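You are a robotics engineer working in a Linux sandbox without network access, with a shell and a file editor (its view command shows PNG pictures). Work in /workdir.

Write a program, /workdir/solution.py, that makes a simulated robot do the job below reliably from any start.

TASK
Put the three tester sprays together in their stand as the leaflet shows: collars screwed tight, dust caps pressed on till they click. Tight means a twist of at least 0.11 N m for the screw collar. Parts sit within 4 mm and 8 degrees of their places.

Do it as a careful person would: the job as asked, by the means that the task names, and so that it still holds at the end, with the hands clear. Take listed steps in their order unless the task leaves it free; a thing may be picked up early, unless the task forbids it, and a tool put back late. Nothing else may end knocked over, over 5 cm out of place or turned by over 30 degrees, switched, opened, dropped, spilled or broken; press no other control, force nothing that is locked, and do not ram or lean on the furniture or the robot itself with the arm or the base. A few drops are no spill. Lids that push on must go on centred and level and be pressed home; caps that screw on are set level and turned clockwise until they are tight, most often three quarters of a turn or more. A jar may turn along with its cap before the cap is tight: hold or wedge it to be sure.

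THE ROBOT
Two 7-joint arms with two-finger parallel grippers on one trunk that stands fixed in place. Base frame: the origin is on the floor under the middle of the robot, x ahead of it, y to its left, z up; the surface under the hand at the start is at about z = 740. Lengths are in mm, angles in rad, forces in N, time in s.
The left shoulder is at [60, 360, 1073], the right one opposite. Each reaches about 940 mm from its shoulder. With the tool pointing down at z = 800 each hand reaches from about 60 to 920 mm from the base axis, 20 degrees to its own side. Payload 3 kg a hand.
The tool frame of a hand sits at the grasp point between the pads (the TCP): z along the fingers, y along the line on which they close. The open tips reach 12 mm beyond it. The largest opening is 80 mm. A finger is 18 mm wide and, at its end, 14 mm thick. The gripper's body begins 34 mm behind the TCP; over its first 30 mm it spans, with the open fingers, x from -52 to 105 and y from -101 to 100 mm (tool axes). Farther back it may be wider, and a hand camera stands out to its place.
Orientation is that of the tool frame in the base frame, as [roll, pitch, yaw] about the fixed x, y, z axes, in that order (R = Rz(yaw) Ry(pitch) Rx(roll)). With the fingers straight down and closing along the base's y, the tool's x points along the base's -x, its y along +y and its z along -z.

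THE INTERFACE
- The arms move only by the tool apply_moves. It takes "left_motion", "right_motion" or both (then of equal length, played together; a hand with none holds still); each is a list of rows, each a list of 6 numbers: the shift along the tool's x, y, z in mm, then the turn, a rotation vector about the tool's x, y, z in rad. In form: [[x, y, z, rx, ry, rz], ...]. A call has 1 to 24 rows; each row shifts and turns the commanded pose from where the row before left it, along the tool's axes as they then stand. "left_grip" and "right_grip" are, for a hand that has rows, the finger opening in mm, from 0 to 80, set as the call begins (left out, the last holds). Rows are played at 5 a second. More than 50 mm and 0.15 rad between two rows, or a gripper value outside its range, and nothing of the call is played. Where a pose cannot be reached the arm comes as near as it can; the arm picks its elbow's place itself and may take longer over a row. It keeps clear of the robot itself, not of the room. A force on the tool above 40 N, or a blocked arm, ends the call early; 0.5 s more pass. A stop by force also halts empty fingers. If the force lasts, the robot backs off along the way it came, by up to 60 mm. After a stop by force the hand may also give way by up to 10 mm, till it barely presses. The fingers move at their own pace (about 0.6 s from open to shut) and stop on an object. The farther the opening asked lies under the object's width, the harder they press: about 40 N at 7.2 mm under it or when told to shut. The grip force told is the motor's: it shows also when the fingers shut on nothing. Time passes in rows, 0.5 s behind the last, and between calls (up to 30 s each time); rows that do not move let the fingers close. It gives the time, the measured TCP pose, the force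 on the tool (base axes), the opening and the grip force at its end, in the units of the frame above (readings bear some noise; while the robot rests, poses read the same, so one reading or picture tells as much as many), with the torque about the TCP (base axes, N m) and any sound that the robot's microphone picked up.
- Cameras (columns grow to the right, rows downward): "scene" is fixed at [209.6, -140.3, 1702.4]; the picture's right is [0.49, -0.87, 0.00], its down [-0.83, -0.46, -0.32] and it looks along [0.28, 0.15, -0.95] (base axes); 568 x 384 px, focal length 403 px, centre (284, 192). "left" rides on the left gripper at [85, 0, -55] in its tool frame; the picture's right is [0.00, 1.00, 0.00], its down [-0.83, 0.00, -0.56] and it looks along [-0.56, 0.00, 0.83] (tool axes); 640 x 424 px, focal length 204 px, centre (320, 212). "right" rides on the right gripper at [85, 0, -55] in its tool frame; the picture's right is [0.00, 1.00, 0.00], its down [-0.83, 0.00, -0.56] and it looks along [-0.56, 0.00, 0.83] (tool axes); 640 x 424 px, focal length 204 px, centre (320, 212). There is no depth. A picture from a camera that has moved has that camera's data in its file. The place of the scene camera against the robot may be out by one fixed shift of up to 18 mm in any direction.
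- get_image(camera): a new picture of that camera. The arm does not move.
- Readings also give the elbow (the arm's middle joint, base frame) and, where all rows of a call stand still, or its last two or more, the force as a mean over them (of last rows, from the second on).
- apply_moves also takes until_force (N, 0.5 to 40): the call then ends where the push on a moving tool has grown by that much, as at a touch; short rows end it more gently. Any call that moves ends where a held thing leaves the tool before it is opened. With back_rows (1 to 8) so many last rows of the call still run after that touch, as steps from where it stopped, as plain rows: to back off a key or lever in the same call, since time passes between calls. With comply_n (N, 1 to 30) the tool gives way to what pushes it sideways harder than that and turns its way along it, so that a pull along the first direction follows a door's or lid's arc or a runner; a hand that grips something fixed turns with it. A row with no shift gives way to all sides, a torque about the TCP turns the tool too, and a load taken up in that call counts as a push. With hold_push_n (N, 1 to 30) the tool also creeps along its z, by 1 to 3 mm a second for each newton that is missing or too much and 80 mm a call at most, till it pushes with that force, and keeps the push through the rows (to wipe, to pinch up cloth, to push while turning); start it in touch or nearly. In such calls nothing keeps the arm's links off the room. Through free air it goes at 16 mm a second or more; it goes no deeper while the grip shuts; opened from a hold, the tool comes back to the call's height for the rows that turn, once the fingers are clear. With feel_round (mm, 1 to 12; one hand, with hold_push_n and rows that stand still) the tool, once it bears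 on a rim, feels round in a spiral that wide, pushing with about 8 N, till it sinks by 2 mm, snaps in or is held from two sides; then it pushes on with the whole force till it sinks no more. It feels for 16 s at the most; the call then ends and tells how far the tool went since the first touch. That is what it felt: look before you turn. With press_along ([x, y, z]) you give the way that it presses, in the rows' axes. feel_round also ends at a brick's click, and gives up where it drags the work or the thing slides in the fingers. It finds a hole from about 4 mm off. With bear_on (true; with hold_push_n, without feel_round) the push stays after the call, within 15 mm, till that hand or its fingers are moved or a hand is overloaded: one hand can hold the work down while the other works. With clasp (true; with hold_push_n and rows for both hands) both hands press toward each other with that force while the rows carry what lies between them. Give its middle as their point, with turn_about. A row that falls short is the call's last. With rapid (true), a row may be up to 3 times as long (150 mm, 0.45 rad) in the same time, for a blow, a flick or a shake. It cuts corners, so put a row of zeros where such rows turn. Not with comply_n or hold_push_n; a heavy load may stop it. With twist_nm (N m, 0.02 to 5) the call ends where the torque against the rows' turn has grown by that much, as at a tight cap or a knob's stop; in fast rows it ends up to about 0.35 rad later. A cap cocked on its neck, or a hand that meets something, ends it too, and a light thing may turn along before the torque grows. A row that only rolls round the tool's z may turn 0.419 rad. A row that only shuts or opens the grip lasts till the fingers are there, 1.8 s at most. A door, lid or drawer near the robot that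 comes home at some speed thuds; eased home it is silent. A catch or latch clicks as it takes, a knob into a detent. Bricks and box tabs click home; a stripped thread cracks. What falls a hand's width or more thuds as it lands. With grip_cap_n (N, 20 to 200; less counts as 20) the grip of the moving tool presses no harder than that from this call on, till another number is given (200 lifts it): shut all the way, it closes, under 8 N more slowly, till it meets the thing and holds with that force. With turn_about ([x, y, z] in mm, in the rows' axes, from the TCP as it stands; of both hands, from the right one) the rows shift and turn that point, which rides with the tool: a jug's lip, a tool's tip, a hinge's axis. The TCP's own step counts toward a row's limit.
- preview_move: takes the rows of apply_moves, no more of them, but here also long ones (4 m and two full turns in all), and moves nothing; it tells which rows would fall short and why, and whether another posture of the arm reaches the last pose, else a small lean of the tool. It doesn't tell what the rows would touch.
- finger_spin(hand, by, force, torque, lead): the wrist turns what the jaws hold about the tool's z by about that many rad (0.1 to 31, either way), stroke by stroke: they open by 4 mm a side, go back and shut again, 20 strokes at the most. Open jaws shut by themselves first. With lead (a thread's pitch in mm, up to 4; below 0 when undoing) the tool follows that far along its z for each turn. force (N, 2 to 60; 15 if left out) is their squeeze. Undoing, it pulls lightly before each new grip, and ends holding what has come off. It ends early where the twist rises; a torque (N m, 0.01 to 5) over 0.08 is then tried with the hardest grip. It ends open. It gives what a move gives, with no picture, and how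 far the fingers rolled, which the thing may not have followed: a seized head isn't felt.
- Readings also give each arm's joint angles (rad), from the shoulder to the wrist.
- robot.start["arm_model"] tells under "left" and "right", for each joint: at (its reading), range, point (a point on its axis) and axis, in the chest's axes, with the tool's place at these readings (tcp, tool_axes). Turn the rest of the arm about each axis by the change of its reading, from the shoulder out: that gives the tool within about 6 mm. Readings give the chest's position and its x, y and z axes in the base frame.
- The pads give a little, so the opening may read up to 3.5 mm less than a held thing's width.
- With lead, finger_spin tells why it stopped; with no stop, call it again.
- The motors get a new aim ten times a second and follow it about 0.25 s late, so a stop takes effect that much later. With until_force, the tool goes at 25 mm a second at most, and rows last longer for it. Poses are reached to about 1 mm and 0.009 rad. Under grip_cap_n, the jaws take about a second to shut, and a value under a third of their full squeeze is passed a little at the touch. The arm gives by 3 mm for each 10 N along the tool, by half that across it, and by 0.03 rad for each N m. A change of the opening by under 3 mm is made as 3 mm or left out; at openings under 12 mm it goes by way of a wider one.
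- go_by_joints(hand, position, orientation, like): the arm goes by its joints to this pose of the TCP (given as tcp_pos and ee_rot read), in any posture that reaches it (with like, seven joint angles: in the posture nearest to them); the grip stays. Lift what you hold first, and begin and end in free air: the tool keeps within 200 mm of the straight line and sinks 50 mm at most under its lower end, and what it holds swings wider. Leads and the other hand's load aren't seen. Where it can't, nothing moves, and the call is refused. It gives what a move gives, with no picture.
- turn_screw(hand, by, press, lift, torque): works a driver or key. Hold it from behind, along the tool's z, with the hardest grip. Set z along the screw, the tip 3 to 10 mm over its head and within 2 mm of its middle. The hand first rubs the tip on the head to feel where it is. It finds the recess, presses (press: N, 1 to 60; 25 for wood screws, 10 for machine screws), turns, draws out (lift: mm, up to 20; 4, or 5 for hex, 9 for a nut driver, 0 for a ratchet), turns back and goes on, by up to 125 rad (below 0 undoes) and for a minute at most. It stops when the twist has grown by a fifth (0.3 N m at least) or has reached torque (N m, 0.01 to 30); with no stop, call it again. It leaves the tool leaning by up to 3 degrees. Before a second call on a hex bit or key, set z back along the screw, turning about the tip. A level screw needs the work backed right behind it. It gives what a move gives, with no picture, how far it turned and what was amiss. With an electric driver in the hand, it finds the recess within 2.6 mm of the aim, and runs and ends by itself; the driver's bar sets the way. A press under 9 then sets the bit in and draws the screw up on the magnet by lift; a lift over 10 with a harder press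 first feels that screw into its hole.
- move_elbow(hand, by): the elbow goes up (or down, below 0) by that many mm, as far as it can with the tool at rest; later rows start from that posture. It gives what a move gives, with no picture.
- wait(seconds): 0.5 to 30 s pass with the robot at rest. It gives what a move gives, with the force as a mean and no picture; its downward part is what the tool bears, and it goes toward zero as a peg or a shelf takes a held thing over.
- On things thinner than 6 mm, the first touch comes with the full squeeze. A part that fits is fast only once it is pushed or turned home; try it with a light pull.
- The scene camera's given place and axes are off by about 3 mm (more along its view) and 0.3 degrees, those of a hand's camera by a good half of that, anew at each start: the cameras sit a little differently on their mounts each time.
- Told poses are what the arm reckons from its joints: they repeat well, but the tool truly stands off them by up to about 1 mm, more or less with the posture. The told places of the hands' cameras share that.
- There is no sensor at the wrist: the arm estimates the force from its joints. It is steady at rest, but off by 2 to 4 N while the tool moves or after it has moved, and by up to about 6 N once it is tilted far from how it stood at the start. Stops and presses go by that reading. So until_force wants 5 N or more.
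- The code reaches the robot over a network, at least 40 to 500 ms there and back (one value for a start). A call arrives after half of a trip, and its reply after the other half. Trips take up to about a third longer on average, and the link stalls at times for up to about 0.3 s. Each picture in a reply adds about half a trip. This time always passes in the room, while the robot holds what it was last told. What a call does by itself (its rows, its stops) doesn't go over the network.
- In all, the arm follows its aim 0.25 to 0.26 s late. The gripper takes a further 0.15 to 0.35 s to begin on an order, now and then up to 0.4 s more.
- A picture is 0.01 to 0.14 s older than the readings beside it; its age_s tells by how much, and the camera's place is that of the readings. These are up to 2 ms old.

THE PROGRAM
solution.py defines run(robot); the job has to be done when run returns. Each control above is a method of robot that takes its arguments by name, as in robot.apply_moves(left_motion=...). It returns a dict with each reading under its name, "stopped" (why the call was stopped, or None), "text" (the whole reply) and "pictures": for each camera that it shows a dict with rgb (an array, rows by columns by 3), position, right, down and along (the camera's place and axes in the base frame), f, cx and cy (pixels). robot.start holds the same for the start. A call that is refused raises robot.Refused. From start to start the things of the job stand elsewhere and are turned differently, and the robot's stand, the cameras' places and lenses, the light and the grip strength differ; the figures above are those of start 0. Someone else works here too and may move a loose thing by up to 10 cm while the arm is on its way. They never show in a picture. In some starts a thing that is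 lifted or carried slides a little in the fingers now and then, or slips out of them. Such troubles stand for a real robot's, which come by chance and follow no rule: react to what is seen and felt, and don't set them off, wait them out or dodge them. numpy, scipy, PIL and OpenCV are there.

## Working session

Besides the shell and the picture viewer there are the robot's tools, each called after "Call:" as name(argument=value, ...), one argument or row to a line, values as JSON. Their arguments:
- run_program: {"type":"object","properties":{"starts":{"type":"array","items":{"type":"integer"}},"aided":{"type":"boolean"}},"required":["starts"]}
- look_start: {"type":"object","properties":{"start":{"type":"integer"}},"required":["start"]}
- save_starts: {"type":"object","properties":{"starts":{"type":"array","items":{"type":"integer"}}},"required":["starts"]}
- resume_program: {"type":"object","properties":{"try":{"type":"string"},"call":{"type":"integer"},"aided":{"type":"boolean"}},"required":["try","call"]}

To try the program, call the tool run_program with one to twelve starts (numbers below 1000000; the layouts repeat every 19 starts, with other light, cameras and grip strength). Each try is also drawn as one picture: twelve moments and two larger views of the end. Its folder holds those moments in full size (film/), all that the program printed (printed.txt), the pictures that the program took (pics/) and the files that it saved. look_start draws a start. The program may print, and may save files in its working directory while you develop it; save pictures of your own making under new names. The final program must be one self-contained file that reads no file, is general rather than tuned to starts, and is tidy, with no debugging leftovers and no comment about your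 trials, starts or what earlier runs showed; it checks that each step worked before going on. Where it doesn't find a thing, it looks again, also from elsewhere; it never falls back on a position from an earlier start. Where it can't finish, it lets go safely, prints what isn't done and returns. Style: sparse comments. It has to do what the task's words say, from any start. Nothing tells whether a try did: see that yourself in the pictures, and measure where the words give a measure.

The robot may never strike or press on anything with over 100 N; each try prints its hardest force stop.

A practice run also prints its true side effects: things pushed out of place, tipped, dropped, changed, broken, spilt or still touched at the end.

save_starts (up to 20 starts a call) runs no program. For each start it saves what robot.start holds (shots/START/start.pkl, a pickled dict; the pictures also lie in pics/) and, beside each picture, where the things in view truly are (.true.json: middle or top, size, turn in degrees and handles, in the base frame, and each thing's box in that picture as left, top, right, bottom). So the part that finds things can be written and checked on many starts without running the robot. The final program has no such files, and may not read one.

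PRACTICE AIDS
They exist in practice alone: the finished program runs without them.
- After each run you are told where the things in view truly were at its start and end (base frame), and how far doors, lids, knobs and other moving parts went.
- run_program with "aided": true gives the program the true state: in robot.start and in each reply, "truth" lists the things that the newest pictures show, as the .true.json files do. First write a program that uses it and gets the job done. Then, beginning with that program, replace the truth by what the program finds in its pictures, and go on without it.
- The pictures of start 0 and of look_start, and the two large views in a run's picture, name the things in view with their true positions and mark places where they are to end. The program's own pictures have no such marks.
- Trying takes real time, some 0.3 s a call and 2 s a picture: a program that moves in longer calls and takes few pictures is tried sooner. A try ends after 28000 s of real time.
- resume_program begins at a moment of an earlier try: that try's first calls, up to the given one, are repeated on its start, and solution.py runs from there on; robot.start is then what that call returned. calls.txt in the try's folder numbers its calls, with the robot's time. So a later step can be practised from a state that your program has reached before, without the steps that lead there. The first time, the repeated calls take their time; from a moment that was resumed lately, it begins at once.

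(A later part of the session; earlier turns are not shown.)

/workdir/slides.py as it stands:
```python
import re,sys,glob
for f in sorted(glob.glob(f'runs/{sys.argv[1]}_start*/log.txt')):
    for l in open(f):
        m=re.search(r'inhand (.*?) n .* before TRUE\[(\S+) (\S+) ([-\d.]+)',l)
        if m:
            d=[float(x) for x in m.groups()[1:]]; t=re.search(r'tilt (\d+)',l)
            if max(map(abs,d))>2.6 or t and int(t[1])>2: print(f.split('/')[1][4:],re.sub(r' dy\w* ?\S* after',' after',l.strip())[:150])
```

Call:
run_program(
  starts=[8,10,24,23,19,16,9,26,29,30],
  aided=true,
)

```text
start 8: the program ran to its end; ended at 885 s after 410 calls; force stops 0; side effects: none; picture: runs/022_start8/film.png
truly, at the start (base frame, mm): tester stand middle [662.0, -88.0, 758.0], turned -90.0 degrees; purple spray bottle middle [648.0, -250.0, 799.0], turned -13.0 degrees; mist pump middle [655.0, 99.0, 823.0], turned -87.0 degrees; green spray bottle middle [727.0, -263.0, 799.0], turned -140.0 degrees; mist pump middle [703.0, 102.0, 823.0], turned -87.0 degrees; orange spray bottle middle [494.0, -272.0, 799.0], turned -108.0 degrees; mist pump middle [751.0, 104.0, 823.0], turned -87.0 degrees; tester sign middle [548.0, -70.0, 767.0], turned -114.0 degrees; screw collar middle [478.0, 117.0, 752.0], turned -161.0 degrees; dust cap middle [466.0, -129.0, 756.0], turned 131.0 degrees; screw collar middle [563.0, -217.0, 752.0], turned 22.0 degrees; dust cap middle [804.0, -292.0, 756.0], turned 11.0 degrees; screw collar middle [562.0, 142.0, 752.0], turned 30.0 degrees; dust cap middle [436.0, -196.0, 756.0], turned -90.0 degrees; sign holder middle [548.0, -70.0, 749.0], turned -24.0 degrees; laundry bar carton middle [509.0, 215.0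, 749.0], turned -90.0 degrees
truly, at the end (base frame, mm): tester stand middle [662.0, -88.0, 758.0], turned -90.0 degrees; purple spray bottle middle [675.0, -9.0, 809.0], turned 91.0 degrees; green spray bottle middle [675.0, -87.0, 809.0], turned -87.0 degrees; orange spray bottle middle [674.0, -166.0, 809.0], turned -87.0 degrees; tester sign middle [635.0, -88.0, 767.0], turned -90.0 degrees; screw collar middle [675.0, -9.0, 869.0], turned 177.0 degrees; dust cap middle [675.0, -9.0, 889.0], turned 135.0 degrees; screw collar middle [674.0, -166.0, 869.0], turned 56.0 degrees; dust cap middle [674.0, -166.0, 890.0], turned 73.0 degrees; screw collar middle [675.0, -87.0, 869.0], turned 9.0 degrees; dust cap middle [675.0, -87.0, 889.0], turned -89.0 degrees; green mailer left front ear middle [476.0, 598.0, 741.0], turned to -0.0 degrees (shut 90.0, open 0.0); green mailer front wall middle [475.0, 495.0, 741.0], turned to 0.0 degrees (shut 90.0, open 0.0); green mailer left outer wall middle [559.0, 609.0, 741.0], turned to -0.0 degrees (shut 90.0, open 0.0); green mailer right front ear middle [476.0, 392.0, 741.0], turned to -0.0 degrees (shut 90.0, open 0.0); green mailer middle [559.0, 495.0, 741.0], turned -90.0 degrees
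truly, parts that move: green mailer left front ear turns from 90 (shut) to 0 (open) degrees: -0 at the start, -0 to -0 on the way, -0 at the end; green mailer front wall turns from 90 (shut) to 0 (open) degrees: 0 at the start, 0 to 0 on the way, 0 at the end; green mailer right inner wall turns from 90 (shut) to 0 (open) degrees: 0 at the start, 0 to 0 on the way, 0 at the end; green mailer right front ear turns from 90 (shut) to 0 (open) degrees: -0 at the start, -0 to -0 on the way, -0 at the end; green mailer left outer wall turns from 90 (shut) to 0 (open) degrees: -0 at the start, -0 to -0 on the way, -0 at the end
Trouble: the right arm was stopped: stopped in row 2 (right hand): the held thing left the tool; the commanded pose is now the measured one.
Trouble: the sign is not where it was set down.
All parts are in place.

start 10: the program ran to its end; ended at 916 s after 417 calls; force stops 0; side effects: none; picture: runs/022_start10/film.png
truly, at the start (base frame, mm): tester stand middle [604.0, -31.0, 758.0], turned -91.0 degrees; purple spray bottle middle [729.0, -30.0, 799.0], turned 178.0 degrees; mist pump middle [599.0, 187.0, 823.0], turned -89.0 degrees; green spray bottle middle [710.0, -153.0, 799.0], turned 97.0 degrees; mist pump middle [647.0, 188.0, 823.0], turned -89.0 degrees; orange spray bottle middle [421.0, 77.0, 799.0], turned -146.0 degrees; mist pump middle [695.0, 189.0, 823.0], turned -89.0 degrees; tester sign middle [507.0, 18.0, 767.0], turned -92.0 degrees; screw collar middle [452.0, 147.0, 752.0], turned -76.0 degrees; dust cap middle [763.0, -209.0, 756.0], turned -165.0 degrees; screw collar middle [494.0, 222.0, 752.0], turned 61.0 degrees; dust cap middle [435.0, -43.0, 756.0], turned -134.0 degrees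; screw collar middle [434.0, -122.0, 752.0], turned 170.0 degrees; dust cap middle [503.0, -205.0, 756.0], turned -105.0 degrees; pump holder middle [647.0, 188.0, 801.0], turned -89.0 degrees; laundry bar carton middle [459.0, 315.0, 749.0], turned -90.0 degrees
truly, at the end (base frame, mm): tester stand middle [604.0, -31.0, 758.0], turned -91.0 degrees; purple spray bottle middle [619.0, 46.0, 809.0], turned -90.0 degrees; green spray bottle middle [617.0, -32.0, 809.0], turned 89.0 degrees; orange spray bottle middle [615.0, -109.0, 809.0], turned -88.0 degrees; tester sign middle [576.0, -30.0, 767.0], turned -91.0 degrees; screw collar middle [619.0, 46.0, 869.0], turned -99.0 degrees; dust cap middle [615.0, -109.0, 890.0], turned -157.0 degrees; screw collar middle [617.0, -32.0, 869.0], turned 36.0 degrees; dust cap middle [617.0, -32.0, 889.0], turned -136.0 degrees; screw collar middle [615.0, -109.0, 869.0], turned -171.0 degrees; dust cap middle [619.0, 46.0, 889.0], turned -87.0 degrees; green mailer right front ear middle [426.0, 492.0, 741.0], turned to -0.0 degrees (shut 90.0, open 0.0); green mailer middle [510.0, 595.0, 741.0], turned -90.0 degrees; green mailer right outer wall middle [510.0, 481.0, 741.0], turned to -0.0 degrees (shut 90.0, open 0.0); green mailer right wall top middle [510.0, 447.0, 741.0], turned to 0.0 degrees (shut 90.0, open 0.0); green mailer right inner wall middle [510.0, 414.0, 741.0], turned to 0.0 degrees (shut 90.0, open 0.0)
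truly, parts that move: green mailer front wall turns from 90 (shut) to 0 (open) degrees: 0 at the start, 0 to 0 on the way, 0 at the end; green mailer right front ear turns from 90 (shut) to 0 (open) degrees: -0 at the start, -0 to -0 on the way, -0 at the end; green mailer right outer wall turns from 90 (shut) to 0 (open) degrees: -0 at the start, -0 to -0 on the way, -0 at the end; green mailer right wall top turns from 90 (shut) to 0 (open) degrees: 0 at the start, 0 to 0 on the way, 0 at the end; green mailer right inner wall turns from 90 (shut) to 0 (open) degrees: 0 at the start, 0 to 0 on the way, 0 at the end
Trouble: the sign is not where it was set down.
All parts are in place.

start 24: the program ran to its end; ended at 769 s after 429 calls; force stops 0; side effects: none; picture: runs/022_start24/film.png
truly, at the start (base frame, mm): tester stand middle [554.0, -9.0, 758.0], turned -84.0 degrees; purple spray bottle middle [554.0, -225.0, 799.0], turned 30.0 degrees; mist pump middle [555.0, 213.0, 823.0], turned -83.0 degrees; green spray bottle middle [685.0, -35.0, 799.0], turned 93.0 degrees; mist pump middle [602.0, 218.0, 823.0], turned -83.0 degrees; orange spray bottle middle [673.0, 59.0, 799.0], turned 90.0 degrees; mist pump middle [650.0, 224.0, 823.0], turned -83.0 degrees; tester sign middle [442.0, 38.0, 767.0], turned -78.0 degrees; screw collar middle [419.0, 163.0, 752.0], turned -63.0 degrees; dust cap middle [642.0, 127.0, 756.0], turned 2.0 degrees; screw collar middle [357.0, 186.0, 752.0], turned 167.0 degrees; dust cap middle [646.0, -163.0, 756.0], turned 106.0 degrees; screw collar middle [421.0, -164.0, 752.0], turned 141.0 degrees; dust cap middle [345.0, -27.0, 756.0], turned 8.0 degrees; pump holder middle [602.0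, 218.0, 801.0], turned -83.0 degrees; cistern blocks carton middle [549.0, 315.0, 749.0], turned -90.0 degrees
truly, at the end (base frame, mm): tester stand middle [555.0, -9.0, 758.0], turned -84.0 degrees; purple spray bottle middle [560.0, 70.0, 809.0], turned 97.0 degrees; green spray bottle middle [568.0, -7.0, 809.0], turned 97.0 degrees; orange spray bottle middle [575.0, -85.0, 809.0], turned 99.0 degrees; tester sign middle [528.0, -12.0, 767.0], turned -84.0 degrees; screw collar middle [575.0, -85.0, 869.0], turned -19.0 degrees; dust cap middle [575.0, -85.0, 889.0], turned -110.0 degrees; screw collar middle [560.0, 70.0, 869.0], turned 141.0 degrees; dust cap middle [568.0, -7.0, 889.0], turned 143.0 degrees; screw collar middle [568.0, -7.0, 869.0], turned 142.0 degrees; dust cap middle [560.0, 70.0, 889.0], turned 14.0 degrees; green mailer front wall middle [375.0, 595.0, 741.0], turned to 0.0 degrees (shut 90.0, open 0.0); green mailer right front ear middle [376.0, 492.0, 741.0], turned to -0.0 degrees (shut 90.0, open 0.0); green mailer middle [460.0, 595.0, 741.0], turned -90.0 degrees; green mailer right outer wall middle [460.0, 481.0, 741.0], turned to -0.0 degrees (shut 90.0, open 0.0); green mailer right wall top middle [460.0, 447.0, 741.0], turned to 0.0 degrees (shut 90.0, open 0.0)
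truly, parts that move: green mailer front wall turns from 90 (shut) to 0 (open) degrees: 0 at the start, 0 to 0 on the way, 0 at the end; green mailer right front ear turns from 90 (shut) to 0 (open) degrees: -0 at the start, -0 to -0 on the way, -0 at the end; green mailer right outer wall turns from 90 (shut) to 0 (open) degrees: -0 at the start, -0 to -0 on the way, -0 at the end; green mailer right wall top turns from 90 (shut) to 0 (open) degrees: 0 at the start, 0 to 0 on the way, 0 at the end
Trouble: the sign is not where it was set down.
All parts are in place.

start 23: the program ran to its end; ended at 816 s after 362 calls; force stops 0; side effects: none; picture: runs/022_start23/film.png
truly, at the start (base frame, mm): tester stand middle [682.0, -91.0, 758.0], turned -105.0 degrees; purple spray bottle middle [441.0, -273.0, 799.0], turned -49.0 degrees; mist pump middle [629.0, 189.0, 823.0], turned -93.0 degrees; green spray bottle middle [750.0, -293.0, 799.0], turned -131.0 degrees; mist pump middle [677.0, 187.0, 823.0], turned -93.0 degrees; orange spray bottle middle [512.0, -240.0, 799.0], turned 71.0 degrees; mist pump middle [725.0, 185.0, 823.0], turned -93.0 degrees; tester sign middle [536.0, -34.0, 767.0], turned -113.0 degrees; screw collar middle [463.0, 155.0, 752.0], turned -146.0 degrees; dust cap middle [582.0, -256.0, 756.0], turned -147.0 degrees; screw collar middle [589.0, 102.0, 752.0], turned 63.0 degrees; dust cap middle [638.0, -257.0, 756.0], turned -23.0 degrees; screw collar middle [423.0, 22.0, 752.0], turned 155.0 degrees; dust cap middle [447.0, -124.0, 756.0], turned -42.0 degrees; pump holder middle [677.0, 187.0, 801.0], turned -93.0 degrees; cistern blocks carton middle [649.0, 265.0, 749.0], turned -90.0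 degrees
truly, at the end (base frame, mm): tester stand middle [682.0, -91.0, 758.0], turned -105.0 degrees; purple spray bottle middle [714.0, -19.0, 809.0], turned 76.0 degrees; green spray bottle middle [694.0, -94.0, 809.0], turned -105.0 degrees; orange spray bottle middle [674.0, -169.0, 809.0], turned 78.0 degrees; tester sign middle [655.0, -84.0, 767.0], turned -105.0 degrees; screw collar middle [714.0, -19.0, 869.0], turned -179.0 degrees; dust cap middle [694.0, -94.0, 889.0], turned -133.0 degrees; screw collar middle [694.0, -94.0, 869.0], turned 35.0 degrees; dust cap middle [674.0, -169.0, 889.0], turned -36.0 degrees; screw collar middle [674.0, -169.0, 869.0], turned 154.0 degrees; dust cap middle [714.0, -19.0, 889.0], turned -48.0 degrees; green mailer front wall middle [475.0, 545.0, 741.0], turned to 0.0 degrees (shut 90.0, open 0.0); green mailer right front ear middle [476.0, 442.0, 741.0], turned to -0.0 degrees (shut 90.0, open 0.0); green mailer middle [559.0, 545.0, 741.0], turned -90.0 degrees; green mailer right outer wall middle [559.0, 432.0, 741.0], turned to -0.0 degrees (shut 90.0, open 0.0); green mailer right wall top middle [559.0, 398.0, 741.0], turned to 0.0 degrees (shut 90.0, open 0.0)
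truly, parts that move: green mailer front wall turns from 90 (shut) to 0 (open) degrees: 0 at the start, 0 to 0 on the way, 0 at the end; green mailer right front ear turns from 90 (shut) to 0 (open) degrees: -0 at the start, -0 to -0 on the way, -0 at the end; green mailer right outer wall turns from 90 (shut) to 0 (open) degrees: -0 at the start, -0 to -0 on the way, -0 at the end; green mailer right wall top turns from 90 (shut) to 0 (open) degrees: 0 at the start, 0 to 0 on the way, 0 at the end
Trouble: the sign is not where it was set down.
All parts are in place.

start 19: the program ran to its end; ended at 1070 s after 538 calls; force stops 0; side effects: none; picture: runs/022_start19/film.png
truly, at the start (base frame, mm): tester stand middle [631.0, 16.0, 758.0], turned 87.0 degrees; purple spray bottle middle [341.0, -138.0, 799.0], turned 78.0 degrees; mist pump middle [553.0, 234.0, 823.0], turned -91.0 degrees; green spray bottle middle [376.0, -37.0, 799.0], turned -89.0 degrees; mist pump middle [601.0, 233.0, 823.0], turned -91.0 degrees; orange spray bottle middle [466.0, -210.0, 799.0], turned 98.0 degrees; mist pump middle [649.0, 231.0, 823.0], turned -91.0 degrees; tester sign middle [446.0, 23.0, 767.0], turned -96.0 degrees; screw collar middle [373.0, 123.0, 752.0], turned -48.0 degrees; dust cap middle [506.0, -23.0, 756.0], turned 160.0 degrees; screw collar middle [364.0, 218.0, 752.0], turned 85.0 degrees; dust cap middle [531.0, -132.0, 756.0], turned 21.0 degrees; screw collar middle [471.0, -107.0, 752.0], turned -121.0 degrees; dust cap middle [510.0, 79.0, 756.0], turned 140.0 degrees; pump holder middle [601.0, 233.0, 801.0], turned -91.0 degrees; cistern blocks carton middle [549.0, 315.0, 749.0], turned -90.0 degrees
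truly, at the end (base frame, mm): tester stand middle [630.0, 16.0, 758.0], turned 86.0 degrees; purple spray bottle middle [612.0, -61.0, 809.0], turned 86.0 degrees; green spray bottle middle [617.0, 17.0, 809.0], turned -94.0 degrees; orange spray bottle middle [623.0, 94.0, 809.0], turned 87.0 degrees; tester sign middle [657.0, 14.0, 767.0], turned -94.0 degrees; screw collar middle [612.0, -61.0, 869.0], turned -66.0 degrees; dust cap middle [612.0, -61.0, 889.0], turned 154.0 degrees; screw collar middle [617.0, 17.0, 869.0], turned 55.0 degrees; dust cap middle [623.0, 94.0, 889.0], turned 7.0 degrees; screw collar middle [623.0, 94.0, 869.0], turned -127.0 degrees; dust cap middle [617.0, 17.0, 889.0], turned 125.0 degrees; green mailer front wall middle [375.0, 595.0, 741.0], turned to 0.0 degrees (shut 90.0, open 0.0); green mailer right front ear middle [376.0, 492.0, 741.0], turned to -0.0 degrees (shut 90.0, open 0.0); green mailer left front ear middle [376.0, 698.0, 741.0], turned to -0.0 degrees (shut 90.0, open 0.0); green mailer middle [459.0, 595.0, 741.0], turned -90.0 degrees; green mailer right outer wall middle [459.0, 482.0, 741.0], turned to -0.0 degrees (shut 90.0, open 0.0)
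truly, parts that move: green mailer front wall turns from 90 (shut) to 0 (open) degrees: 0 at the start, 0 to 0 on the way, 0 at the end; green mailer right front ear turns from 90 (shut) to 0 (open) degrees: -0 at the start, -0 to -0 on the way, -0 at the end; green mailer left front ear turns from 90 (shut) to 0 (open) degrees: -0 at the start, -0 to -0 on the way, -0 at the end; green mailer right outer wall turns from 90 (shut) to 0 (open) degrees: -0 at the start, -0 to -0 on the way, -0 at the end
Trouble: the pump did not reach its place.
Trouble: the pump did not reach its place.
Trouble: the left arm was stopped: stopped in row 6 (left hand): the held thing left the tool; the commanded pose is now the measured one.
All parts are in place.

start 16: the program ran to its end; ended at 707 s after 379 calls; force stops 0; side effects: none; picture: runs/022_start16/film.png
truly, at the start (base frame, mm): tester stand middle [699.0, 102.0, 758.0], turned -87.0 degrees; purple spray bottle middle [536.0, -99.0, 799.0], turned 85.0 degrees; mist pump middle [646.0, 319.0, 823.0], turned -86.0 degrees; green spray bottle middle [725.0, -114.0, 799.0], turned -76.0 degrees; mist pump middle [694.0, 322.0, 823.0], turned -86.0 degrees; orange spray bottle middle [648.0, -106.0, 799.0], turned 169.0 degrees; mist pump middle [742.0, 326.0, 823.0], turned -86.0 degrees; tester sign middle [577.0, 129.0, 767.0], turned -64.0 degrees; screw collar middle [565.0, 284.0, 752.0], turned 48.0 degrees; dust cap middle [793.0, -106.0, 756.0], turned -26.0 degrees; screw collar middle [819.0, 42.0, 752.0], turned 30.0 degrees; dust cap middle [483.0, -122.0, 756.0], turned -22.0 degrees; screw collar middle [802.0, 187.0, 752.0], turned -113.0 degrees; dust cap middle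 [499.0, 133.0, 756.0], turned -162.0 degrees; laundry bar carton middle [559.0, 415.0, 749.0], turned -90.0 degrees; pump holder middle [694.0, 322.0, 801.0], turned -86.0 degrees
truly, at the end (base frame, mm): tester stand middle [700.0, 102.0, 758.0], turned -87.0 degrees; purple spray bottle middle [708.0, 181.0, 809.0], turned 96.0 degrees; green spray bottle middle [712.0, 103.0, 809.0], turned -85.0 degrees; orange spray bottle middle [717.0, 26.0, 809.0], turned -84.0 degrees; tester sign middle [672.0, 100.0, 767.0], turned -87.0 degrees; screw collar middle [717.0, 26.0, 869.0], turned -50.0 degrees; dust cap middle [717.0, 26.0, 889.0], turned -10.0 degrees; screw collar middle [712.0, 103.0, 869.0], turned 12.0 degrees; dust cap middle [708.0, 181.0, 890.0], turned -9.0 degrees; screw collar middle [708.0, 181.0, 869.0], turned -140.0 degrees; dust cap middle [712.0, 103.0, 890.0], turned -168.0 degrees; laundry bar carton middle [559.0, 415.0, 749.0], turned -90.0 degrees; green mailer right inner wall middle [609.0, 514.0, 741.0], turned to 0.0 degrees (shut 90.0, open 0.0)
truly, parts that move: green mailer right front ear turns from 90 (shut) to 0 (open) degrees: -0 at the start, -0 to -0 on the way, -0 at the end; green mailer front wall turns from 90 (shut) to 0 (open) degrees: 0 at the start, 0 to 0 on the way, 0 at the end; green mailer right outer wall turns from 90 (shut) to 0 (open) degrees: -0 at the start, -0 to -0 on the way, -0 at the end; green mailer right inner wall turns from 90 (shut) to 0 (open) degrees: 0 at the start, 0 to 0 on the way, 0 at the end
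Trouble: the sign is not where it was set down.
All parts are in place.

start 9: the program ran to its end; ended at 1062 s after 531 calls; force stops 0; side effects: none; picture: runs/022_start9/film.png
truly, at the start (base frame, mm): tester stand middle [699.0, 9.0, 758.0], turned -92.0 degrees; purple spray bottle middle [569.0, 98.0, 799.0], turned 26.0 degrees; mist pump middle [727.0, 174.0, 823.0], turned -89.0 degrees; green spray bottle middle [823.0, -1.0, 799.0], turned 116.0 degrees; mist pump middle [775.0, 175.0, 823.0], turned -89.0 degrees; orange spray bottle middle [791.0, -175.0, 799.0], turned 133.0 degrees; mist pump middle [823.0, 176.0, 823.0], turned -89.0 degrees; tester sign middle [576.0, -45.0, 767.0], turned -108.0 degrees; screw collar middle [808.0, 99.0, 752.0], turned 132.0 degrees; dust cap middle [546.0, 228.0, 756.0], turned 20.0 degrees; screw collar middle [647.0, 236.0, 752.0], turned 109.0 degrees; dust cap middle [555.0, -217.0, 756.0], turned 146.0 degrees; screw collar middle [800.0, 252.0, 752.0], turned 98.0 degrees; dust cap middle [481.0, -72.0, 756.0], turned -48.0 degrees; laundry bar carton middle [559.0, 315.0, 749.0], turned -90.0 degrees; cistern blocks carton middle [699.0, 315.0, 749.0], turned -90.0 degrees
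truly, at the end (base frame, mm): tester stand middle [704.0, 6.0, 758.0], turned -89.0 degrees; purple spray bottle middle [715.0, 84.0, 809.0], turned 91.0 degrees; green spray bottle middle [717.0, 7.0, 809.0], turned 91.0 degrees; orange spray bottle middle [719.0, -72.0, 809.0], turned -88.0 degrees; mist pump middle [719.0, -71.0, 829.0], turned -92.0 degrees; tester sign middle [677.0, 5.0, 767.0], turned -89.0 degrees; screw collar middle [717.0, 7.0, 869.0], turned 126.0 degrees; dust cap middle [715.0, 84.0, 889.0], turned 20.0 degrees; screw collar middle [715.0, 84.0, 869.0], turned 77.0 degrees; dust cap middle [719.0, -72.0, 889.0], turned 157.0 degrees; screw collar middle [719.0, -72.0, 869.0], turned -4.0 degrees; dust cap middle [717.0, 7.0, 889.0], turned -36.0 degrees; green mailer front wall middle [525.0, 595.0, 741.0], turned to 0.0 degrees (shut 90.0, open 0.0); green mailer right front ear middle [526.0, 492.0, 741.0], turned to -0.0 degrees (shut 90.0, open 0.0); green mailer left front ear middle [526.0, 698.0, 741.0], turned to -0.0 degrees (shut 90.0, open 0.0); green mailer middle [609.0, 595.0, 741.0], turned -90.0 degrees
truly, parts that move: green mailer front wall turns from 90 (shut) to 0 (open) degrees: 0 at the start, 0 to 0 on the way, 0 at the end; green mailer right front ear turns from 90 (shut) to 0 (open) degrees: -0 at the start, -0 to -0 on the way, -0 at the end; green mailer left front ear turns from 90 (shut) to 0 (open) degrees: -0 at the start, -0 to -0 on the way, -0 at the end
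Trouble: the hand touched something on its way down to the pump holder.
Trouble: the hand touched something on its way down to the pump holder.
Trouble: the collar is not where it was set down.
All parts are in place.

start 26: the program ran to its end; ended at 808 s after 437 calls; force stops 0; side effects: none; picture: runs/022_start26/film.png
truly, at the start (base frame, mm): tester stand middle [669.0, 115.0, 758.0], turned -88.0 degrees; purple spray bottle middle [553.0, -92.0, 799.0], turned -74.0 degrees; mist pump middle [624.0, 290.0, 823.0], turned -88.0 degrees; green spray bottle middle [855.0, -108.0, 799.0], turned 44.0 degrees; mist pump middle [672.0, 292.0, 823.0], turned -88.0 degrees; orange spray bottle middle [697.0, -68.0, 799.0], turned 40.0 degrees; mist pump middle [720.0, 294.0, 823.0], turned -88.0 degrees; tester sign middle [555.0, 111.0, 767.0], turned -95.0 degrees; screw collar middle [560.0, 284.0, 752.0], turned 87.0 degrees; dust cap middle [508.0, 292.0, 756.0], turned 179.0 degrees; screw collar middle [448.0, 74.0, 752.0], turned 3.0 degrees; dust cap middle [470.0, -18.0, 756.0], turned 6.0 degrees; screw collar middle [787.0, 153.0, 752.0], turned 176.0 degrees; dust cap middle [454.0, -121.0, 756.0], turned -127.0 degrees; pump holder middle [672.0, 292.0, 801.0], turned -88.0 degrees; laundry bar carton middle [509.0, 415.0, 749.0], turned -90.0 degrees
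truly, at the end (base frame, mm): tester stand middle [669.0, 115.0, 758.0], turned -88.0 degrees; purple spray bottle middle [678.0, 193.0, 809.0], turned 94.0 degrees; green spray bottle middle [681.0, 115.0, 809.0], turned 92.0 degrees; orange spray bottle middle [683.0, 38.0, 809.0], turned 94.0 degrees; tester sign middle [641.0, 114.0, 767.0], turned -88.0 degrees; screw collar middle [681.0, 115.0, 869.0], turned 2.0 degrees; dust cap middle [678.0, 193.0, 889.0], turned 171.0 degrees; screw collar middle [683.0, 38.0, 869.0], turned -19.0 degrees; dust cap middle [683.0, 38.0, 889.0], turned 18.0 degrees; screw collar middle [678.0, 193.0, 869.0], turned 158.0 degrees; dust cap middle [681.0, 115.0, 889.0], turned -104.0 degrees; green mailer right front ear middle [476.0, 592.0, 741.0], turned to -0.0 degrees (shut 90.0, open 0.0); green mailer front wall middle [475.0, 695.0, 741.0], turned to 0.0 degrees (shut 90.0, open 0.0); green mailer right outer wall middle [559.0, 582.0, 741.0], turned to -0.0 degrees (shut 90.0, open 0.0); green mailer right wall top middle [559.0, 548.0, 741.0], turned to 0.0 degrees (shut 90.0, open 0.0); laundry bar carton middle [509.0, 415.0, 749.0], turned -90.0 degrees
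truly, parts that move: green mailer right front ear turns from 90 (shut) to 0 (open) degrees: -0 at the start, -0 to -0 on the way, -0 at the end; green mailer front wall turns from 90 (shut) to 0 (open) degrees: 0 at the start, 0 to 0 on the way, 0 at the end; green mailer right outer wall turns from 90 (shut) to 0 (open) degrees: -0 at the start, -0 to -0 on the way, -0 at the end; green mailer right wall top turns from 90 (shut) to 0 (open) degrees: 0 at the start, 0 to 0 on the way, 0 at the end
Trouble: the sign is not where it was set down.
All parts are in place.

start 29: the program ran to its end; ended at 708 s after 347 calls; force stops 0; side effects: none; picture: runs/022_start29/film.png
truly, at the start (base frame, mm): tester stand middle [604.0, -30.0, 758.0], turned -91.0 degrees; purple spray bottle middle [729.0, -30.0, 799.0], turned 178.0 degrees; mist pump middle [599.0, 187.0, 823.0], turned -89.0 degrees; green spray bottle middle [710.0, -152.0, 799.0], turned 97.0 degrees; mist pump middle [647.0, 188.0, 823.0], turned -89.0 degrees; orange spray bottle middle [421.0, 77.0, 799.0], turned -146.0 degrees; mist pump middle [695.0, 189.0, 823.0], turned -89.0 degrees; tester sign middle [507.0, 18.0, 767.0], turned -92.0 degrees; screw collar middle [452.0, 148.0, 752.0], turned -76.0 degrees; dust cap middle [763.0, -209.0, 756.0], turned -165.0 degrees; screw collar middle [494.0, 222.0, 752.0], turned 61.0 degrees; dust cap middle [435.0, -43.0, 756.0], turned -134.0 degrees; screw collar middle [434.0, -121.0, 752.0], turned 170.0 degrees; dust cap middle [503.0, -205.0, 756.0], turned -105.0 degrees; pump holder middle [647.0, 188.0, 801.0], turned -89.0 degrees; cistern blocks carton middle [599.0, 315.0, 749.0], turned -90.0 degrees
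truly, at the end (base frame, mm): tester stand middle [605.0, -30.0, 758.0], turned -91.0 degrees; purple spray bottle middle [619.0, 48.0, 809.0], turned -90.0 degrees; green spray bottle middle [617.0, -30.0, 809.0], turned 90.0 degrees; orange spray bottle middle [615.0, -108.0, 809.0], turned -88.0 degrees; tester sign middle [577.0, -30.0, 767.0], turned -91.0 degrees; screw collar middle [619.0, 48.0, 869.0], turned -90.0 degrees; dust cap middle [615.0, -108.0, 889.0], turned -158.0 degrees; screw collar middle [617.0, -30.0, 869.0], turned 30.0 degrees; dust cap middle [617.0, -30.0, 889.0], turned -126.0 degrees; screw collar middle [615.0, -108.0, 869.0], turned -175.0 degrees; dust cap middle [619.0, 48.0, 889.0], turned -87.0 degrees; green mailer front wall middle [425.0, 595.0, 741.0], turned to 0.0 degrees (shut 90.0, open 0.0); green mailer right front ear middle [426.0, 492.0, 741.0], turned to -0.0 degrees (shut 90.0, open 0.0); green mailer middle [509.0, 595.0, 741.0], turned -90.0 degrees; green mailer right outer wall middle [509.0, 482.0, 741.0], turned to -0.0 degrees (shut 90.0, open 0.0); green mailer right wall top middle [509.0, 448.0, 741.0], turned to 0.0 degrees (shut 90.0, open 0.0)
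truly, parts that move: green mailer front wall turns from 90 (shut) to 0 (open) degrees: 0 at the start, 0 to 0 on the way, 0 at the end; green mailer right front ear turns from 90 (shut) to 0 (open) degrees: -0 at the start, -0 to -0 on the way, -0 at the end; green mailer right outer wall turns from 90 (shut) to 0 (open) degrees: -0 at the start, -0 to -0 on the way, -0 at the end; green mailer right wall top turns from 90 (shut) to 0 (open) degrees: 0 at the start, 0 to 0 on the way, 0 at the end
Trouble: the sign is not where it was set down.
All parts are in place.

start 30: the program ran to its end; ended at 729 s after 378 calls; force stops 0; side effects: none; picture: runs/022_start30/film.png
truly, at the start (base frame, mm): tester stand middle [789.0, 71.0, 758.0], turned 81.0 degrees; purple spray bottle middle [739.0, -143.0, 799.0], turned 133.0 degrees; mist pump middle [739.0, 265.0, 823.0], turned -77.0 degrees; green spray bottle middle [865.0, -131.0, 799.0], turned -27.0 degrees; mist pump middle [785.0, 276.0, 823.0], turned -77.0 degrees; orange spray bottle middle [618.0, -130.0, 799.0], turned 93.0 degrees; mist pump middle [832.0, 286.0, 823.0], turned -77.0 degrees; tester sign middle [678.0, 68.0, 767.0], turned -78.0 degrees; screw collar middle [640.0, 305.0, 752.0], turned 72.0 degrees; dust cap middle [537.0, 287.0, 756.0], turned 32.0 degrees; screw collar middle [571.0, -38.0, 752.0], turned 4.0 degrees; dust cap middle [543.0, 58.0, 756.0], turned 153.0 degrees; screw collar middle [591.0, 153.0, 752.0], turned -1.0 degrees; dust cap middle [601.0, 84.0, 756.0], turned 173.0 degrees; laundry bar carton middle [609.0, 365.0, 749.0], turned -90.0 degrees; pump holder middle [785.0, 276.0, 801.0], turned -77.0 degrees
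truly, at the end (base frame, mm): tester stand middle [788.0, 71.0, 758.0], turned 81.0 degrees; purple spray bottle middle [763.0, -4.0, 809.0], turned -100.0 degrees; green spray bottle middle [776.0, 72.0, 809.0], turned -99.0 degrees; orange spray bottle middle [788.0, 150.0, 809.0], turned -99.0 degrees; tester sign middle [815.0, 66.0, 767.0], turned -99.0 degrees; screw collar middle [788.0, 150.0, 869.0], turned 69.0 degrees; dust cap middle [763.0, -4.0, 889.0], turned 12.0 degrees; screw collar middle [763.0, -4.0, 869.0], turned -1.0 degrees; dust cap middle [788.0, 150.0, 890.0], turned 161.0 degrees; screw collar middle [776.0, 72.0, 869.0], turned -36.0 degrees; dust cap middle [776.0, 72.0, 889.0], turned 173.0 degrees; green mailer right front ear middle [576.0, 542.0, 741.0], turned to -0.0 degrees (shut 90.0, open 0.0); green mailer front wall middle [575.0, 645.0, 741.0], turned to 0.0 degrees (shut 90.0, open 0.0)
truly, parts that move: green mailer right front ear turns from 90 (shut) to 0 (open) degrees: -0 at the start, -0 to -0 on the way, -0 at the end; green mailer front wall turns from 90 (shut) to 0 (open) degrees: 0 at the start, 0 to 0 on the way, 0 at the end; green mailer right inner wall turns from 90 (shut) to 0 (open) degrees: 0 at the start, 0 to 0 on the way, 0 at the end
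Trouble: the right arm fell short.
Trouble: the sign seems to have left its place.
All parts are in place.
```

```bash
cd /workdir; for s in 8 19 9 30; do echo "== $s"; grep -E "PICK|TROUBLE in (pick|place|survey|exam|press|push|tight)|FALLEN|EXAMINE|SET_DOWN|PUSH" runs/022_start$s/log.txt | cut -c1-150; done; python3 slides.py 022 | cut -c1-160 | head -20
```

```text
== 8
#14 25s PICK cap right cost 14 at [ 803. -291.  740.] yaw -80 pitch -20 to [480.   0. 740.] spot real 51
#30 73s PICK green right cost 1 at [ 728. -262.  740.] yaw -46 pitch 0 to [674. -87. 750.] seat real 113
#46 102s PICK purple right cost 2 at [ 649. -249.  740.] yaw -12 pitch 0 to [675.  -9. 750.] seat real 171
#53 117s TROUBLE in pick the right arm was stopped: stopped in row 2 (right hand): the held thing left the tool; the commanded pose is now the measure
#55 121s SET_DOWN  real 200
#72 153s   FALLEN purple 6 [524.3 60.3 740.0] tilt 0 TRUE[-0.3 -0.3 0.0] dyaw 1.6 tilt 0
#72 153s EXAMINE purple real 270
#76 183s   FALLEN purple 8 [524.0 59.8 740.0] tilt 0 TRUE[0.0 0.2 0.0] dyaw 0.4 tilt 0
#76 183s PICK purple right cost 3 at [524.  60. 740.] yaw 21 pitch 0 to [675.  -9. 750.] seat real 314
#92 241s PICK orange right cost 2 at [ 496. -273.  740.] yaw 76 pitch 0 to [ 675. -165.  750.] seat real 390
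#107 269s PICK pump right cost 6 at [655. 100. 754.] yaw 33 pitch 0 to [675.  -8. 760.] seat real 441
#122 301s PICK pump left cost 8 at [702. 103. 754.] yaw -27 pitch 0 to [675. -88. 760.] seat real 495
#139 341s PICK pump left cost 14 at [750. 106. 754.] yaw -27 pitch 10 to [ 674. -165.  760.] seat real 544
#156 374s PICK collar left cost 0 at [478. 118. 740.] yaw -30 pitch 0 to [674.  -9. 863.] seat real 586
#201 474s PICK collar left cost 2 at [562. 143. 740.] yaw -30 pitch 0 to [674. -88. 863.] seat real 798
#238 564s PICK collar right cost 2 at [ 564. -217.  740.] yaw 0 pitch 0 to [ 674. -166.  863.] seat real 1008
#305 696s PICK cap right cost 0 at [ 467. -129.  740.] yaw 30 pitch 0 to [675.  -8. 874.] seat real 1302
#326 735s PICK cap right cost 0 at [ 438. -196.  740.] yaw 20 pitch 0 to [675. -87. 874.] seat real 1372
#354 782s PICK cap right cost 0 at [481.  -1. 740.] yaw 40 pitch 0 to [ 675. -165.  874.] seat real 1461
#372 816s PICK sign right cost 13 at [548. -69. 750.] yaw -114 pitch -72 to [635. -86. 750.] seat real 1509
#391 845s TROUBLE in place the sign is not where it was set down
== 19
#14 26s PICK orange left cost 1 at [ 467. -210.  740.] yaw 10 pitch 0 to [621.  96. 750.] seat real 64
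#30 69s PICK green left cost 1 at [375. -36. 740.] yaw -89 pitch 0 to [619.  17. 750.] seat real 129
#45 98s PICK purple left cost 1 at [ 341. -138.  740.] yaw -101 pitch 0 to [614. -59. 750.] seat real 184
#63 132s PICK pump left cost 7 at [551. 234. 754.] yaw -1 pitch 0 to [614. -59. 760.] seat real 257
#151 263s TROUBLE in place the pump did not reach its place
#250 416s TROUBLE in place the pump did not reach its place
#270 463s TROUBLE in place the left arm was stopped: stopped in row 6 (left hand): the held thing left the tool; the commanded pose is now the measure
#286 493s PICK pump left cost 9 at [647. 231. 754.] yaw -1 pitch 0 to [617.  18. 760.] seat real 897
#302 537s PICK pump left cost 8 at [599. 233. 754.] yaw -1 pitch 0 to [622.  97. 760.] seat real 957
#320 581s PICK collar left cost 0 at [372. 122. 740.] yaw -40 pitch 0 to [615. -60. 863.] seat real 1021
#365 686s PICK collar left cost 0 at [362. 218. 740.] yaw -30 pitch 0 to [619.  18. 863.] seat real 1250
#409 792s PICK collar left cost 0 at [ 471. -106.  740.] yaw -50 pitch 0 to [623.  95. 863.] seat real 1488
#452 894s PICK cap left cost 0 at [505. -23. 740.] yaw -30 pitch 0 to [616. -61. 874.] seat real 1736
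#473 936s PICK cap left cost 0 at [509.  80. 740.] yaw -20 pitch 0 to [619.  18. 874.] seat real 1797
#494 978s PICK cap left cost 1 at [ 530. -132.  740.] yaw -10 pitch 0 to [622.  95. 874.] seat real 1866
#516 1022s PICK sign right cost 17 at [445.  24. 750.] yaw -96 pitch -72 to [659.  15. 750.] seat real 1936
== 9
#14 25s PICK collar left cost 9 at [800. 251. 740.] yaw -90 pitch 20 to [ 630. -195.  740.] spot real 85
#29 78s PICK pump holder left cost 0 at [775. 175. 740.] yaw 1 pitch 0 to [775. 235. 740.] spot real 154
#45 109s PICK collar left cost 5 at [807.  98. 740.] yaw -40 pitch 0 to [510. -15. 740.] spot real 206
#60 136s PICK pump holder left cost 0 at [774. 235. 740.] yaw 1 pitch 0 to [775. 175. 740.] spot real 253
#65 147s TROUBLE in pick the hand touched something on its way down to the pump holder
#81 175s PICK pump holder left cost 2 at [775. 234. 740.] yaw 0 pitch 0 to [775. 175. 740.] spot real 304
#87 193s TROUBLE in pick the hand touched something on its way down to the pump holder
#103 221s PICK pump holder left cost 2 at [775. 235. 740.] yaw -0 pitch 0 to [775. 175. 740.] spot real 351
#119 253s PICK green right cost 11 at [822.  -1. 740.] yaw 27 pitch 20 to [711.   8. 750.] seat real 403
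#136 286s PICK orange right cost 3 at [ 790. -175.  740.] yaw -47 pitch 0 to [709. -70. 750.] seat real 458
#153 318s PICK purple right cost 4 at [569.  98. 740.] yaw 26 pitch 0 to [713.  84. 750.] seat real 517
#171 349s PICK pump left cost 6 at [728. 174. 754.] yaw 1 pitch 0 to [713.  84. 760.] seat real 573
#189 390s PICK pump left cost 6 at [776. 175. 754.] yaw -19 pitch 0 to [711.   9. 760.] seat real 619
#204 423s PICK pump left cost 13 at [824. 175. 754.] yaw -19 pitch 10 to [709. -69. 760.] seat real 671
#221 458s PICK collar left cost 0 at [647. 235. 740.] yaw -10 pitch 0 to [714.  86. 863.] seat real 724
#268 562s PICK collar left cost 2 at [509. -15. 740.] yaw 10 pitch 0 to [711.   8. 863.] seat real 965
#314 662s PICK collar right cost 2 at [ 628. -194.  740.] yaw 20 pitch 0 to [709. -69. 863.] seat real 1175
#367 787s TROUBLE in place the collar is not where it was set down
#383 817s PICK cap left cost 0 at [546. 228. 740.] yaw -20 pitch 0 to [714.  85. 874.] seat real 1513
#406 863s PICK cap left cost 0 at [480. -73. 740.] yaw -40 pitch 0 to [711.   8. 874.] seat real 1582
#478 968s PICK cap right cost 2 at [ 554. -217.  740.] yaw 20 pitch 0 to [709. -69. 874.] seat real 1749
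#496 1006s PICK sign right cost 13 at [575. -45. 750.] yaw -108 pitch -72 to [671.   8. 750.] seat real 1808
== 30
#14 22s PICK green right cost 15 at [ 865. -131.  740.] yaw 64 pitch 20 to [777.  73. 750.] seat real 57
#33 67s PICK purple right cost 5 at [ 739. -143.  740.] yaw -47 pitch 0 to [766.  -4. 750.] seat real 124
#51 96s PICK orange left cost 5 at [ 618. -130.  740.] yaw -84 pitch 0 to [790. 152. 750.] seat real 184
#70 134s PICK pump left cost 15 at [740. 265. 754.] yaw -188 pitch 10 to [765.  -5. 760.] seat real 261
#90 175s PICK pump left cost 10 at [787. 275. 754.] yaw -168 pitch 0 to [777.  72. 760.] seat real 329
#108 211s PICK pump left cost 12 at [833. 285. 754.] yaw -168 pitch 0 to [788. 150. 760.] seat real 378
#126 247s PICK collar left cost 3 at [571. -38. 740.] yaw -40 pitch 0 to [765.  -5. 863.] seat real 437
#164 330s PICK collar left cost 2 at [591. 152. 740.] yaw -30 pitch 0 to [777.  73. 863.] seat real 644
#208 427s PICK collar left cost 2 at [641. 304. 740.] yaw -60 pitch 0 to [789. 149. 863.] seat real 864
#251 517s PICK cap left cost 3 at [537. 286. 740.] yaw -10 pitch 0 to [765.  -5. 874.] seat real 1076
#272 550s PICK cap left cost 2 at [602.  83. 740.] yaw -20 pitch 0 to [777.  72. 874.] seat real 1138
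#292 586s PICK cap left cost 1 at [543.  58. 740.] yaw -30 pitch 0 to [788. 150. 874.] seat real 1201
#313 619s PUSH_SIGN  real 1270
#321 638s PICK sign right cost 15 at [666.  66. 750.] yaw -89 pitch -72 to [816.  67. 750.] seat real 1288
start10 #390 858s   inhand sign n 0 sh 0.00 dfoot [0.0 -0.0 0.0] dpitch -0.0 before TRUE[2.7 -1.7 -0.1] after TRUE[2.7 -1.7 -0.1] dyaw -0.7 tilt 0
start19 #72 156s   inhand pump n 0 sh 0.00 dfoot [0.0 -0.0 0.0] dpitch 0.0 before TRUE[-1.1 -1.1 -16.3]  after TRUE[-1.1 -1.1 -16.3] dyaw 8.7 tilt 1
start19 #74 160s   inhand pump n 0 sh 0.00 dfoot [0.0 0.0 -0.0] dpitch 0.0 before TRUE[-0.7 -0.1 -16.4]  after TRUE[-0.7 -0.1 -16.4] dyaw 8.0 tilt 1
start19 #170 306s   inhand pump n 0 sh 0.00 dfoot [0.0 -0.0 0.0] dpitch 0.0 before TRUE[-0.6 -1.1 -20.8]  after TRUE[-0.6 -1.1 -20.8] dyaw 14.5 tilt 1
start19 #172 310s   inhand pump n 0 sh 0.00 dfoot [0.0 -0.0 -0.0] dpitch 0.0 before TRUE[-1.3 -1.2 -20.0]  after TRUE[-1.3 -1.2 -20.0] dyaw 14.6 tilt 0
start19 #269 460s   inhand pump n 0 sh 0.00 dfoot [0.0 -0.0 -0.0] dpitch 0.0 before TRUE[0.1 1.8 -19.3] after TRUE[0.1 1.8 -19.3] dyaw 14.6 tilt 2
start29 #320 659s   inhand sign n 0 sh 0.00 dfoot [0.0 -0.0 0.0] dpitch -0.0 before TRUE[0.6 -2.4 -4.5] after TRUE[0.6 -2.4 -4.5] dyaw 0.7 tilt 3
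start29 #322 662s   inhand sign n 0 sh 0.00 dfoot [-0.0 -0.0 -0.0] dpitch 0.0 before TRUE[-0.2 -2.6 -4.1] d after TRUE[-0.2 -2.6 -4.1] dyaw 0.7 tilt 3
start8 #116 287s   inhand pump n 0 sh 0.00 dfoot [0.0 -0.0 0.0] dpitch 0.0 before TRUE[-1.1 -2.8 -4.3] d after TRUE[-1.1 -2.8 -4.3] dyaw -1.6 tilt 0
start8 #118 291s   inhand pump n 0 sh 0.00 dfoot [-0.0 0.0 0.0] dpitch -0.0 before TRUE[-2.4 -0.7 -4.0] d after TRUE[-2.4 -0.7 -4.0] dyaw -19.0 tilt 0
start8 #314 714s   inhand cap n 105 sh 0.88 dfoot [2.2 -0.0 -0.2] dpitch 0.0 before TRUE[-0.7 -2.9 0.2] after TRUE[-1.4 -0.8 -0.0] dyaw -49.0 tilt 0
start8 #383 834s   inhand sign n 0 sh 0.00 dfoot [-0.0 -0.0 0.0] dpitch -0.0 before TRUE[0.8 -3.1 -4.9] after TRUE[0.8 -3.1 -4.9] dyaw 0.1 tilt 3
start8 #385 836s   inhand sign n 0 sh 0.00 dfoot [-0.0 0.0 0.0] dpitch -0.0 before TRUE[0.9 -3.5 -4.5] after TRUE[0.9 -3.5 -4.5] dyaw 0.1 tilt 3
start9 #41 103s   inhand pump holder n 110 sh 0.88 dfoot [0.1 0.0 0.3] dpitch -0.2 before TRUE[-0.8 -0.1 -3.6] d after TRUE[-0.7 -0.1 -3.3] dyaw 0.3 tilt 0
start9 #115 246s   inhand pump holder n 107 sh 0.85 dfoot [0.0 -0.0 0.0] dpitch -0.1 before TRUE[0.2 -0.4 -3.8] after TRUE[0.2 -0.4 -3.8] dyaw 0.3 tilt 0
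start9 #147 308s   inhand orange n 118 sh 0.67 dfoot [0.3 -0.0 0.2] dpitch 0.6 before TRUE[-0.2 0.7 3.0] after TRUE[-0.2 1.0 3.2] dyaw -0.2 tilt 0
start9 #507 1024s   inhand sign n 0 sh 0.00 dfoot [0.0 -0.0 0.0] dpitch -0.0 before TRUE[-2.3 -2.9 -1.1] d after TRUE[-2.3 -2.9 -1.1] dyaw 0.1 tilt 1
start9 #509 1026s   inhand sign n 0 sh 0.00 dfoot [-0.0 0.0 0.0] dpitch 0.0 before TRUE[-1.8 -2.9 -1.5] d after TRUE[-1.8 -2.9 -1.5] dyaw 0.1 tilt 1
```

```bash
cd /workdir && cat pecks.py | head -20; python3 pecks.py 022 | cut -c1-220; for s in 8 10 24 23 16 26 29 19 9 30; do grep "locate sign" runs/022_start$s/log.txt | tail -3 | cut -c1-130; echo; done
```

```text
import re,sys,glob,numpy as np,math
kind=sys.argv[2]
for f in sorted(glob.glob(f'runs/{sys.argv[1]}_start*/log.txt')):
    L=open(f).read().split('\n'); out=[]
    for i,l in enumerate(L):
        if 'PLACE '+kind in l and 'holder' not in l:
            P=[];loc=None;st=None;ih=None
            for m in L[i+1:]:
                if 'inhand' in m: ih=m
                if 'locate stand' in m: st=m
                elif 'locate' in m and not P: loc=m
                if "until_force': 6" in m: P.append(m)
                elif P and ('SCREW' in m or 'TROUBLE' in m or 'grip' in m): break
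                elif not P and 'TROUBLE' in m: break
            if not P or not st: continue
            v=lambda s,k: np.array(re.search(k+r'\[(.*?)\]',s)[1].split(),float)
            yaw=float(re.search(r'yaw (\S+)',P[-1])[1])+math.pi; R=np.array([[math.cos(yaw),math.sin(yaw)],[-math.sin(yaw),math.cos(yaw)]])
            fm=lambda x:'%4.1f %4.1f'%tuple(R@x[:2])
            side=P[0].split()[2]; pos=[v(p,r'\} ') for p in P]
            ihT=v(ih,'after TRUE')
#391 845s   locate sign 1 False n 100 sh 0.83 0.84 d [0.0 0.0] 0.0 at [634.5 -87.4 750.0] TRUE[0.5 -0.6 0.0] dyaw 0.3 tilt 0
#407 875s   locate sign 6 True n 660 sh 0.92 0.92 d [-0.0 0.9] -179.8 at [634.5 -86.5 750.0] TRUE[0.5 -1.5 0.0] dyaw 0.1 tilt 0
#409 880s   locate sign 1 True n 120 sh 1.00 1.00 d [1.0 0.2] 0.0 at [635.5 -86.3 750.0] TRUE[-0.5 -1.7 0.0] dyaw 0.1 tilt 0

#398 872s   locate sign 1 False n 94 sh 0.78 0.79 d [0.0 0.0] 0.0 at [575.9 -29.6 750.0] TRUE[0.1 -0.4 0.0] dyaw 0.2 tilt 0
#414 905s   locate sign 6 True n 632 sh 0.88 0.94 d [-0.5 0.1] 179.9 at [575.4 -29.5 750.0] TRUE[0.6 -0.5 0.0] dyaw 0.2 tilt 0
#416 911s   locate sign 1 True n 119 sh 0.99 0.99 d [1.2 -0.7] 0.0 at [576.6 -30.1 750.0] TRUE[-0.6 0.1 0.0] dyaw 0.2 tilt 0

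#410 734s   locate sign 1 False n 96 sh 0.80 0.81 d [0.0 0.0] 0.0 at [527.1 -11.2 750.0] TRUE[0.9 -0.8 0.0] dyaw -0.2 tilt 0
#426 760s   locate sign 6 True n 549 sh 0.78 0.59 d [1.2 -0.6] -179.7 at [528.3 -11.8 750.0] TRUE[-0.3 -0.2 0.0] dyaw -0.5 tilt 0
#428 765s   locate sign 1 True n 120 sh 1.00 1.00 d [-0.1 0.3] 0.0 at [528.2 -11.5 750.0] TRUE[-0.2 -0.5 0.0] dyaw -0.5 tilt 0

#343 772s   locate sign 1 False n 101 sh 0.84 0.85 d [0.0 0.0] 0.0 at [654.4 -85.7 750.0] TRUE[0.6 1.7 0.0] dyaw 0.2 tilt 0
#359 805s   locate sign 6 True n 655 sh 0.92 0.89 d [-0.4 1.2] 179.9 at [654.1 -84.5 750.0] TRUE[0.9 0.5 0.0] dyaw 0.3 tilt 0
#361 811s   locate sign 1 True n 119 sh 0.99 0.99 d [2.8 1.5] 0.0 at [656.8 -82.9 750.0] TRUE[-1.8 -1.1 0.0] dyaw 0.3 tilt 0

#360 673s   locate sign 1 False n 93 sh 0.78 0.78 d [0.0 0.0] 0.0 at [671.0 100.0 750.0] TRUE[1.0 -0.0 0.0] dyaw -0.0 tilt 0
#376 699s   locate sign 6 True n 662 sh 0.92 0.98 d [2.1 0.4] -179.6 at [673.1 100.4 750.0] TRUE[-1.1 -0.4 0.0] dyaw -0.4 tilt 0
#378 703s   locate sign 1 True n 120 sh 1.00 1.00 d [1.4 0.9] 0.0 at [674.5 101.3 750.0] TRUE[-2.5 -1.3 0.0] dyaw -0.4 tilt 0

#418 773s   locate sign 1 False n 100 sh 0.83 0.84 d [0.0 0.0] 0.0 at [641.1 113.3 750.0] TRUE[-0.1 0.7 0.0] dyaw -0.2 tilt 0
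#434 799s   locate sign 6 True n 697 sh 0.97 0.98 d [-1.5 0.0] 180.0 at [639.5 113.3 750.0] TRUE[1.5 0.7 0.0] dyaw -0.2 tilt 0
#436 804s   locate sign 1 True n 120 sh 1.00 1.00 d [1.7 1.2] 0.0 at [641.2 114.6 750.0] TRUE[-0.2 -0.6 0.0] dyaw -0.2 tilt 0

#328 670s   locate sign 1 False n 92 sh 0.77 0.77 d [0.0 0.0] 0.0 at [576.5 -28.9 750.0] TRUE[0.5 -1.1 0.0] dyaw 0.7 tilt 0
#344 699s   locate sign 6 True n 614 sh 0.85 0.90 d [0.1 -0.6] -179.5 at [576.6 -29.5 750.0] TRUE[0.4 -0.5 0.0] dyaw 0.2 tilt 0
#346 704s   locate sign 1 True n 119 sh 0.99 0.99 d [0.4 0.7] 0.0 at [577.1 -28.8 750.0] TRUE[-0.1 -1.2 0.0] dyaw 0.2 tilt 0

#521 1036s   locate sign 2 True n 187 sh 0.89 0.95 d [-1.1 -1.4] -0.1 at [443.9 21.9 750.0] TRUE[2.1 1.1 0.0] dyaw -0.2 tilt 0
#535 1059s   locate sign 1 True n 116 sh 0.97 0.97 d [-2.6 0.1] -0.4 at [656.0 13.9 750.0] TRUE[1.0 0.1 0.0] dyaw -0.5 tilt 0
#537 1065s   locate sign 1 True n 22 sh 0.88 0.90 d [-1.7 0.1] 0.0 at [656.8 13.8 750.0] TRUE[0.2 0.2 0.0] dyaw -0.9 tilt 0

#500 1014s   locate sign 2 True n 195 sh 0.94 0.95 d [1.5 1.6] -0.0 at [578.2 -42.8 750.0] TRUE[-2.2 -2.2 0.0] dyaw -0.1 tilt 0
#528 1052s   locate sign 1 True n 116 sh 0.97 0.97 d [1.2 -0.0] -0.3 at [672.3 11.4 750.0] TRUE[-1.3 -2.4 0.0] dyaw 0.2 tilt 0
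#530 1057s   locate sign 1 True n 49 sh 0.41 0.43 d [5.1 -3.2] 0.0 at [676.2 8.2 750.0] TRUE[0.8 -3.2 0.0] dyaw 3.0 tilt 0

#340 664s   locate sign 1 True n 116 sh 0.97 0.97 d [-1.8 0.3] -0.3 at [814.6 67.4 750.0] TRUE[1.4 -0.4 0.0] dyaw -0.1 tilt 0
#359 697s   locate sign 1 False n 19 sh 0.68 0.72 d [0.0 0.0] 0.0 at [815.9 66.5 750.0] TRUE[-0.9 -0.5 0.0] dyaw 0.4 tilt 0
#375 720s   locate sign 6 True n 65 sh 0.70 0.83 d [-1.1 -0.6] 0.4 at [814.8 65.8 750.0] TRUE[0.2 0.2 0.0] dyaw -0.0 tilt 0
Traceback (most recent call last):
  File "/workdir/pecks.py", line 2, in <module>
    kind=sys.argv[2]
         ~~~~~~~~^^^
IndexError: list index out of range
```

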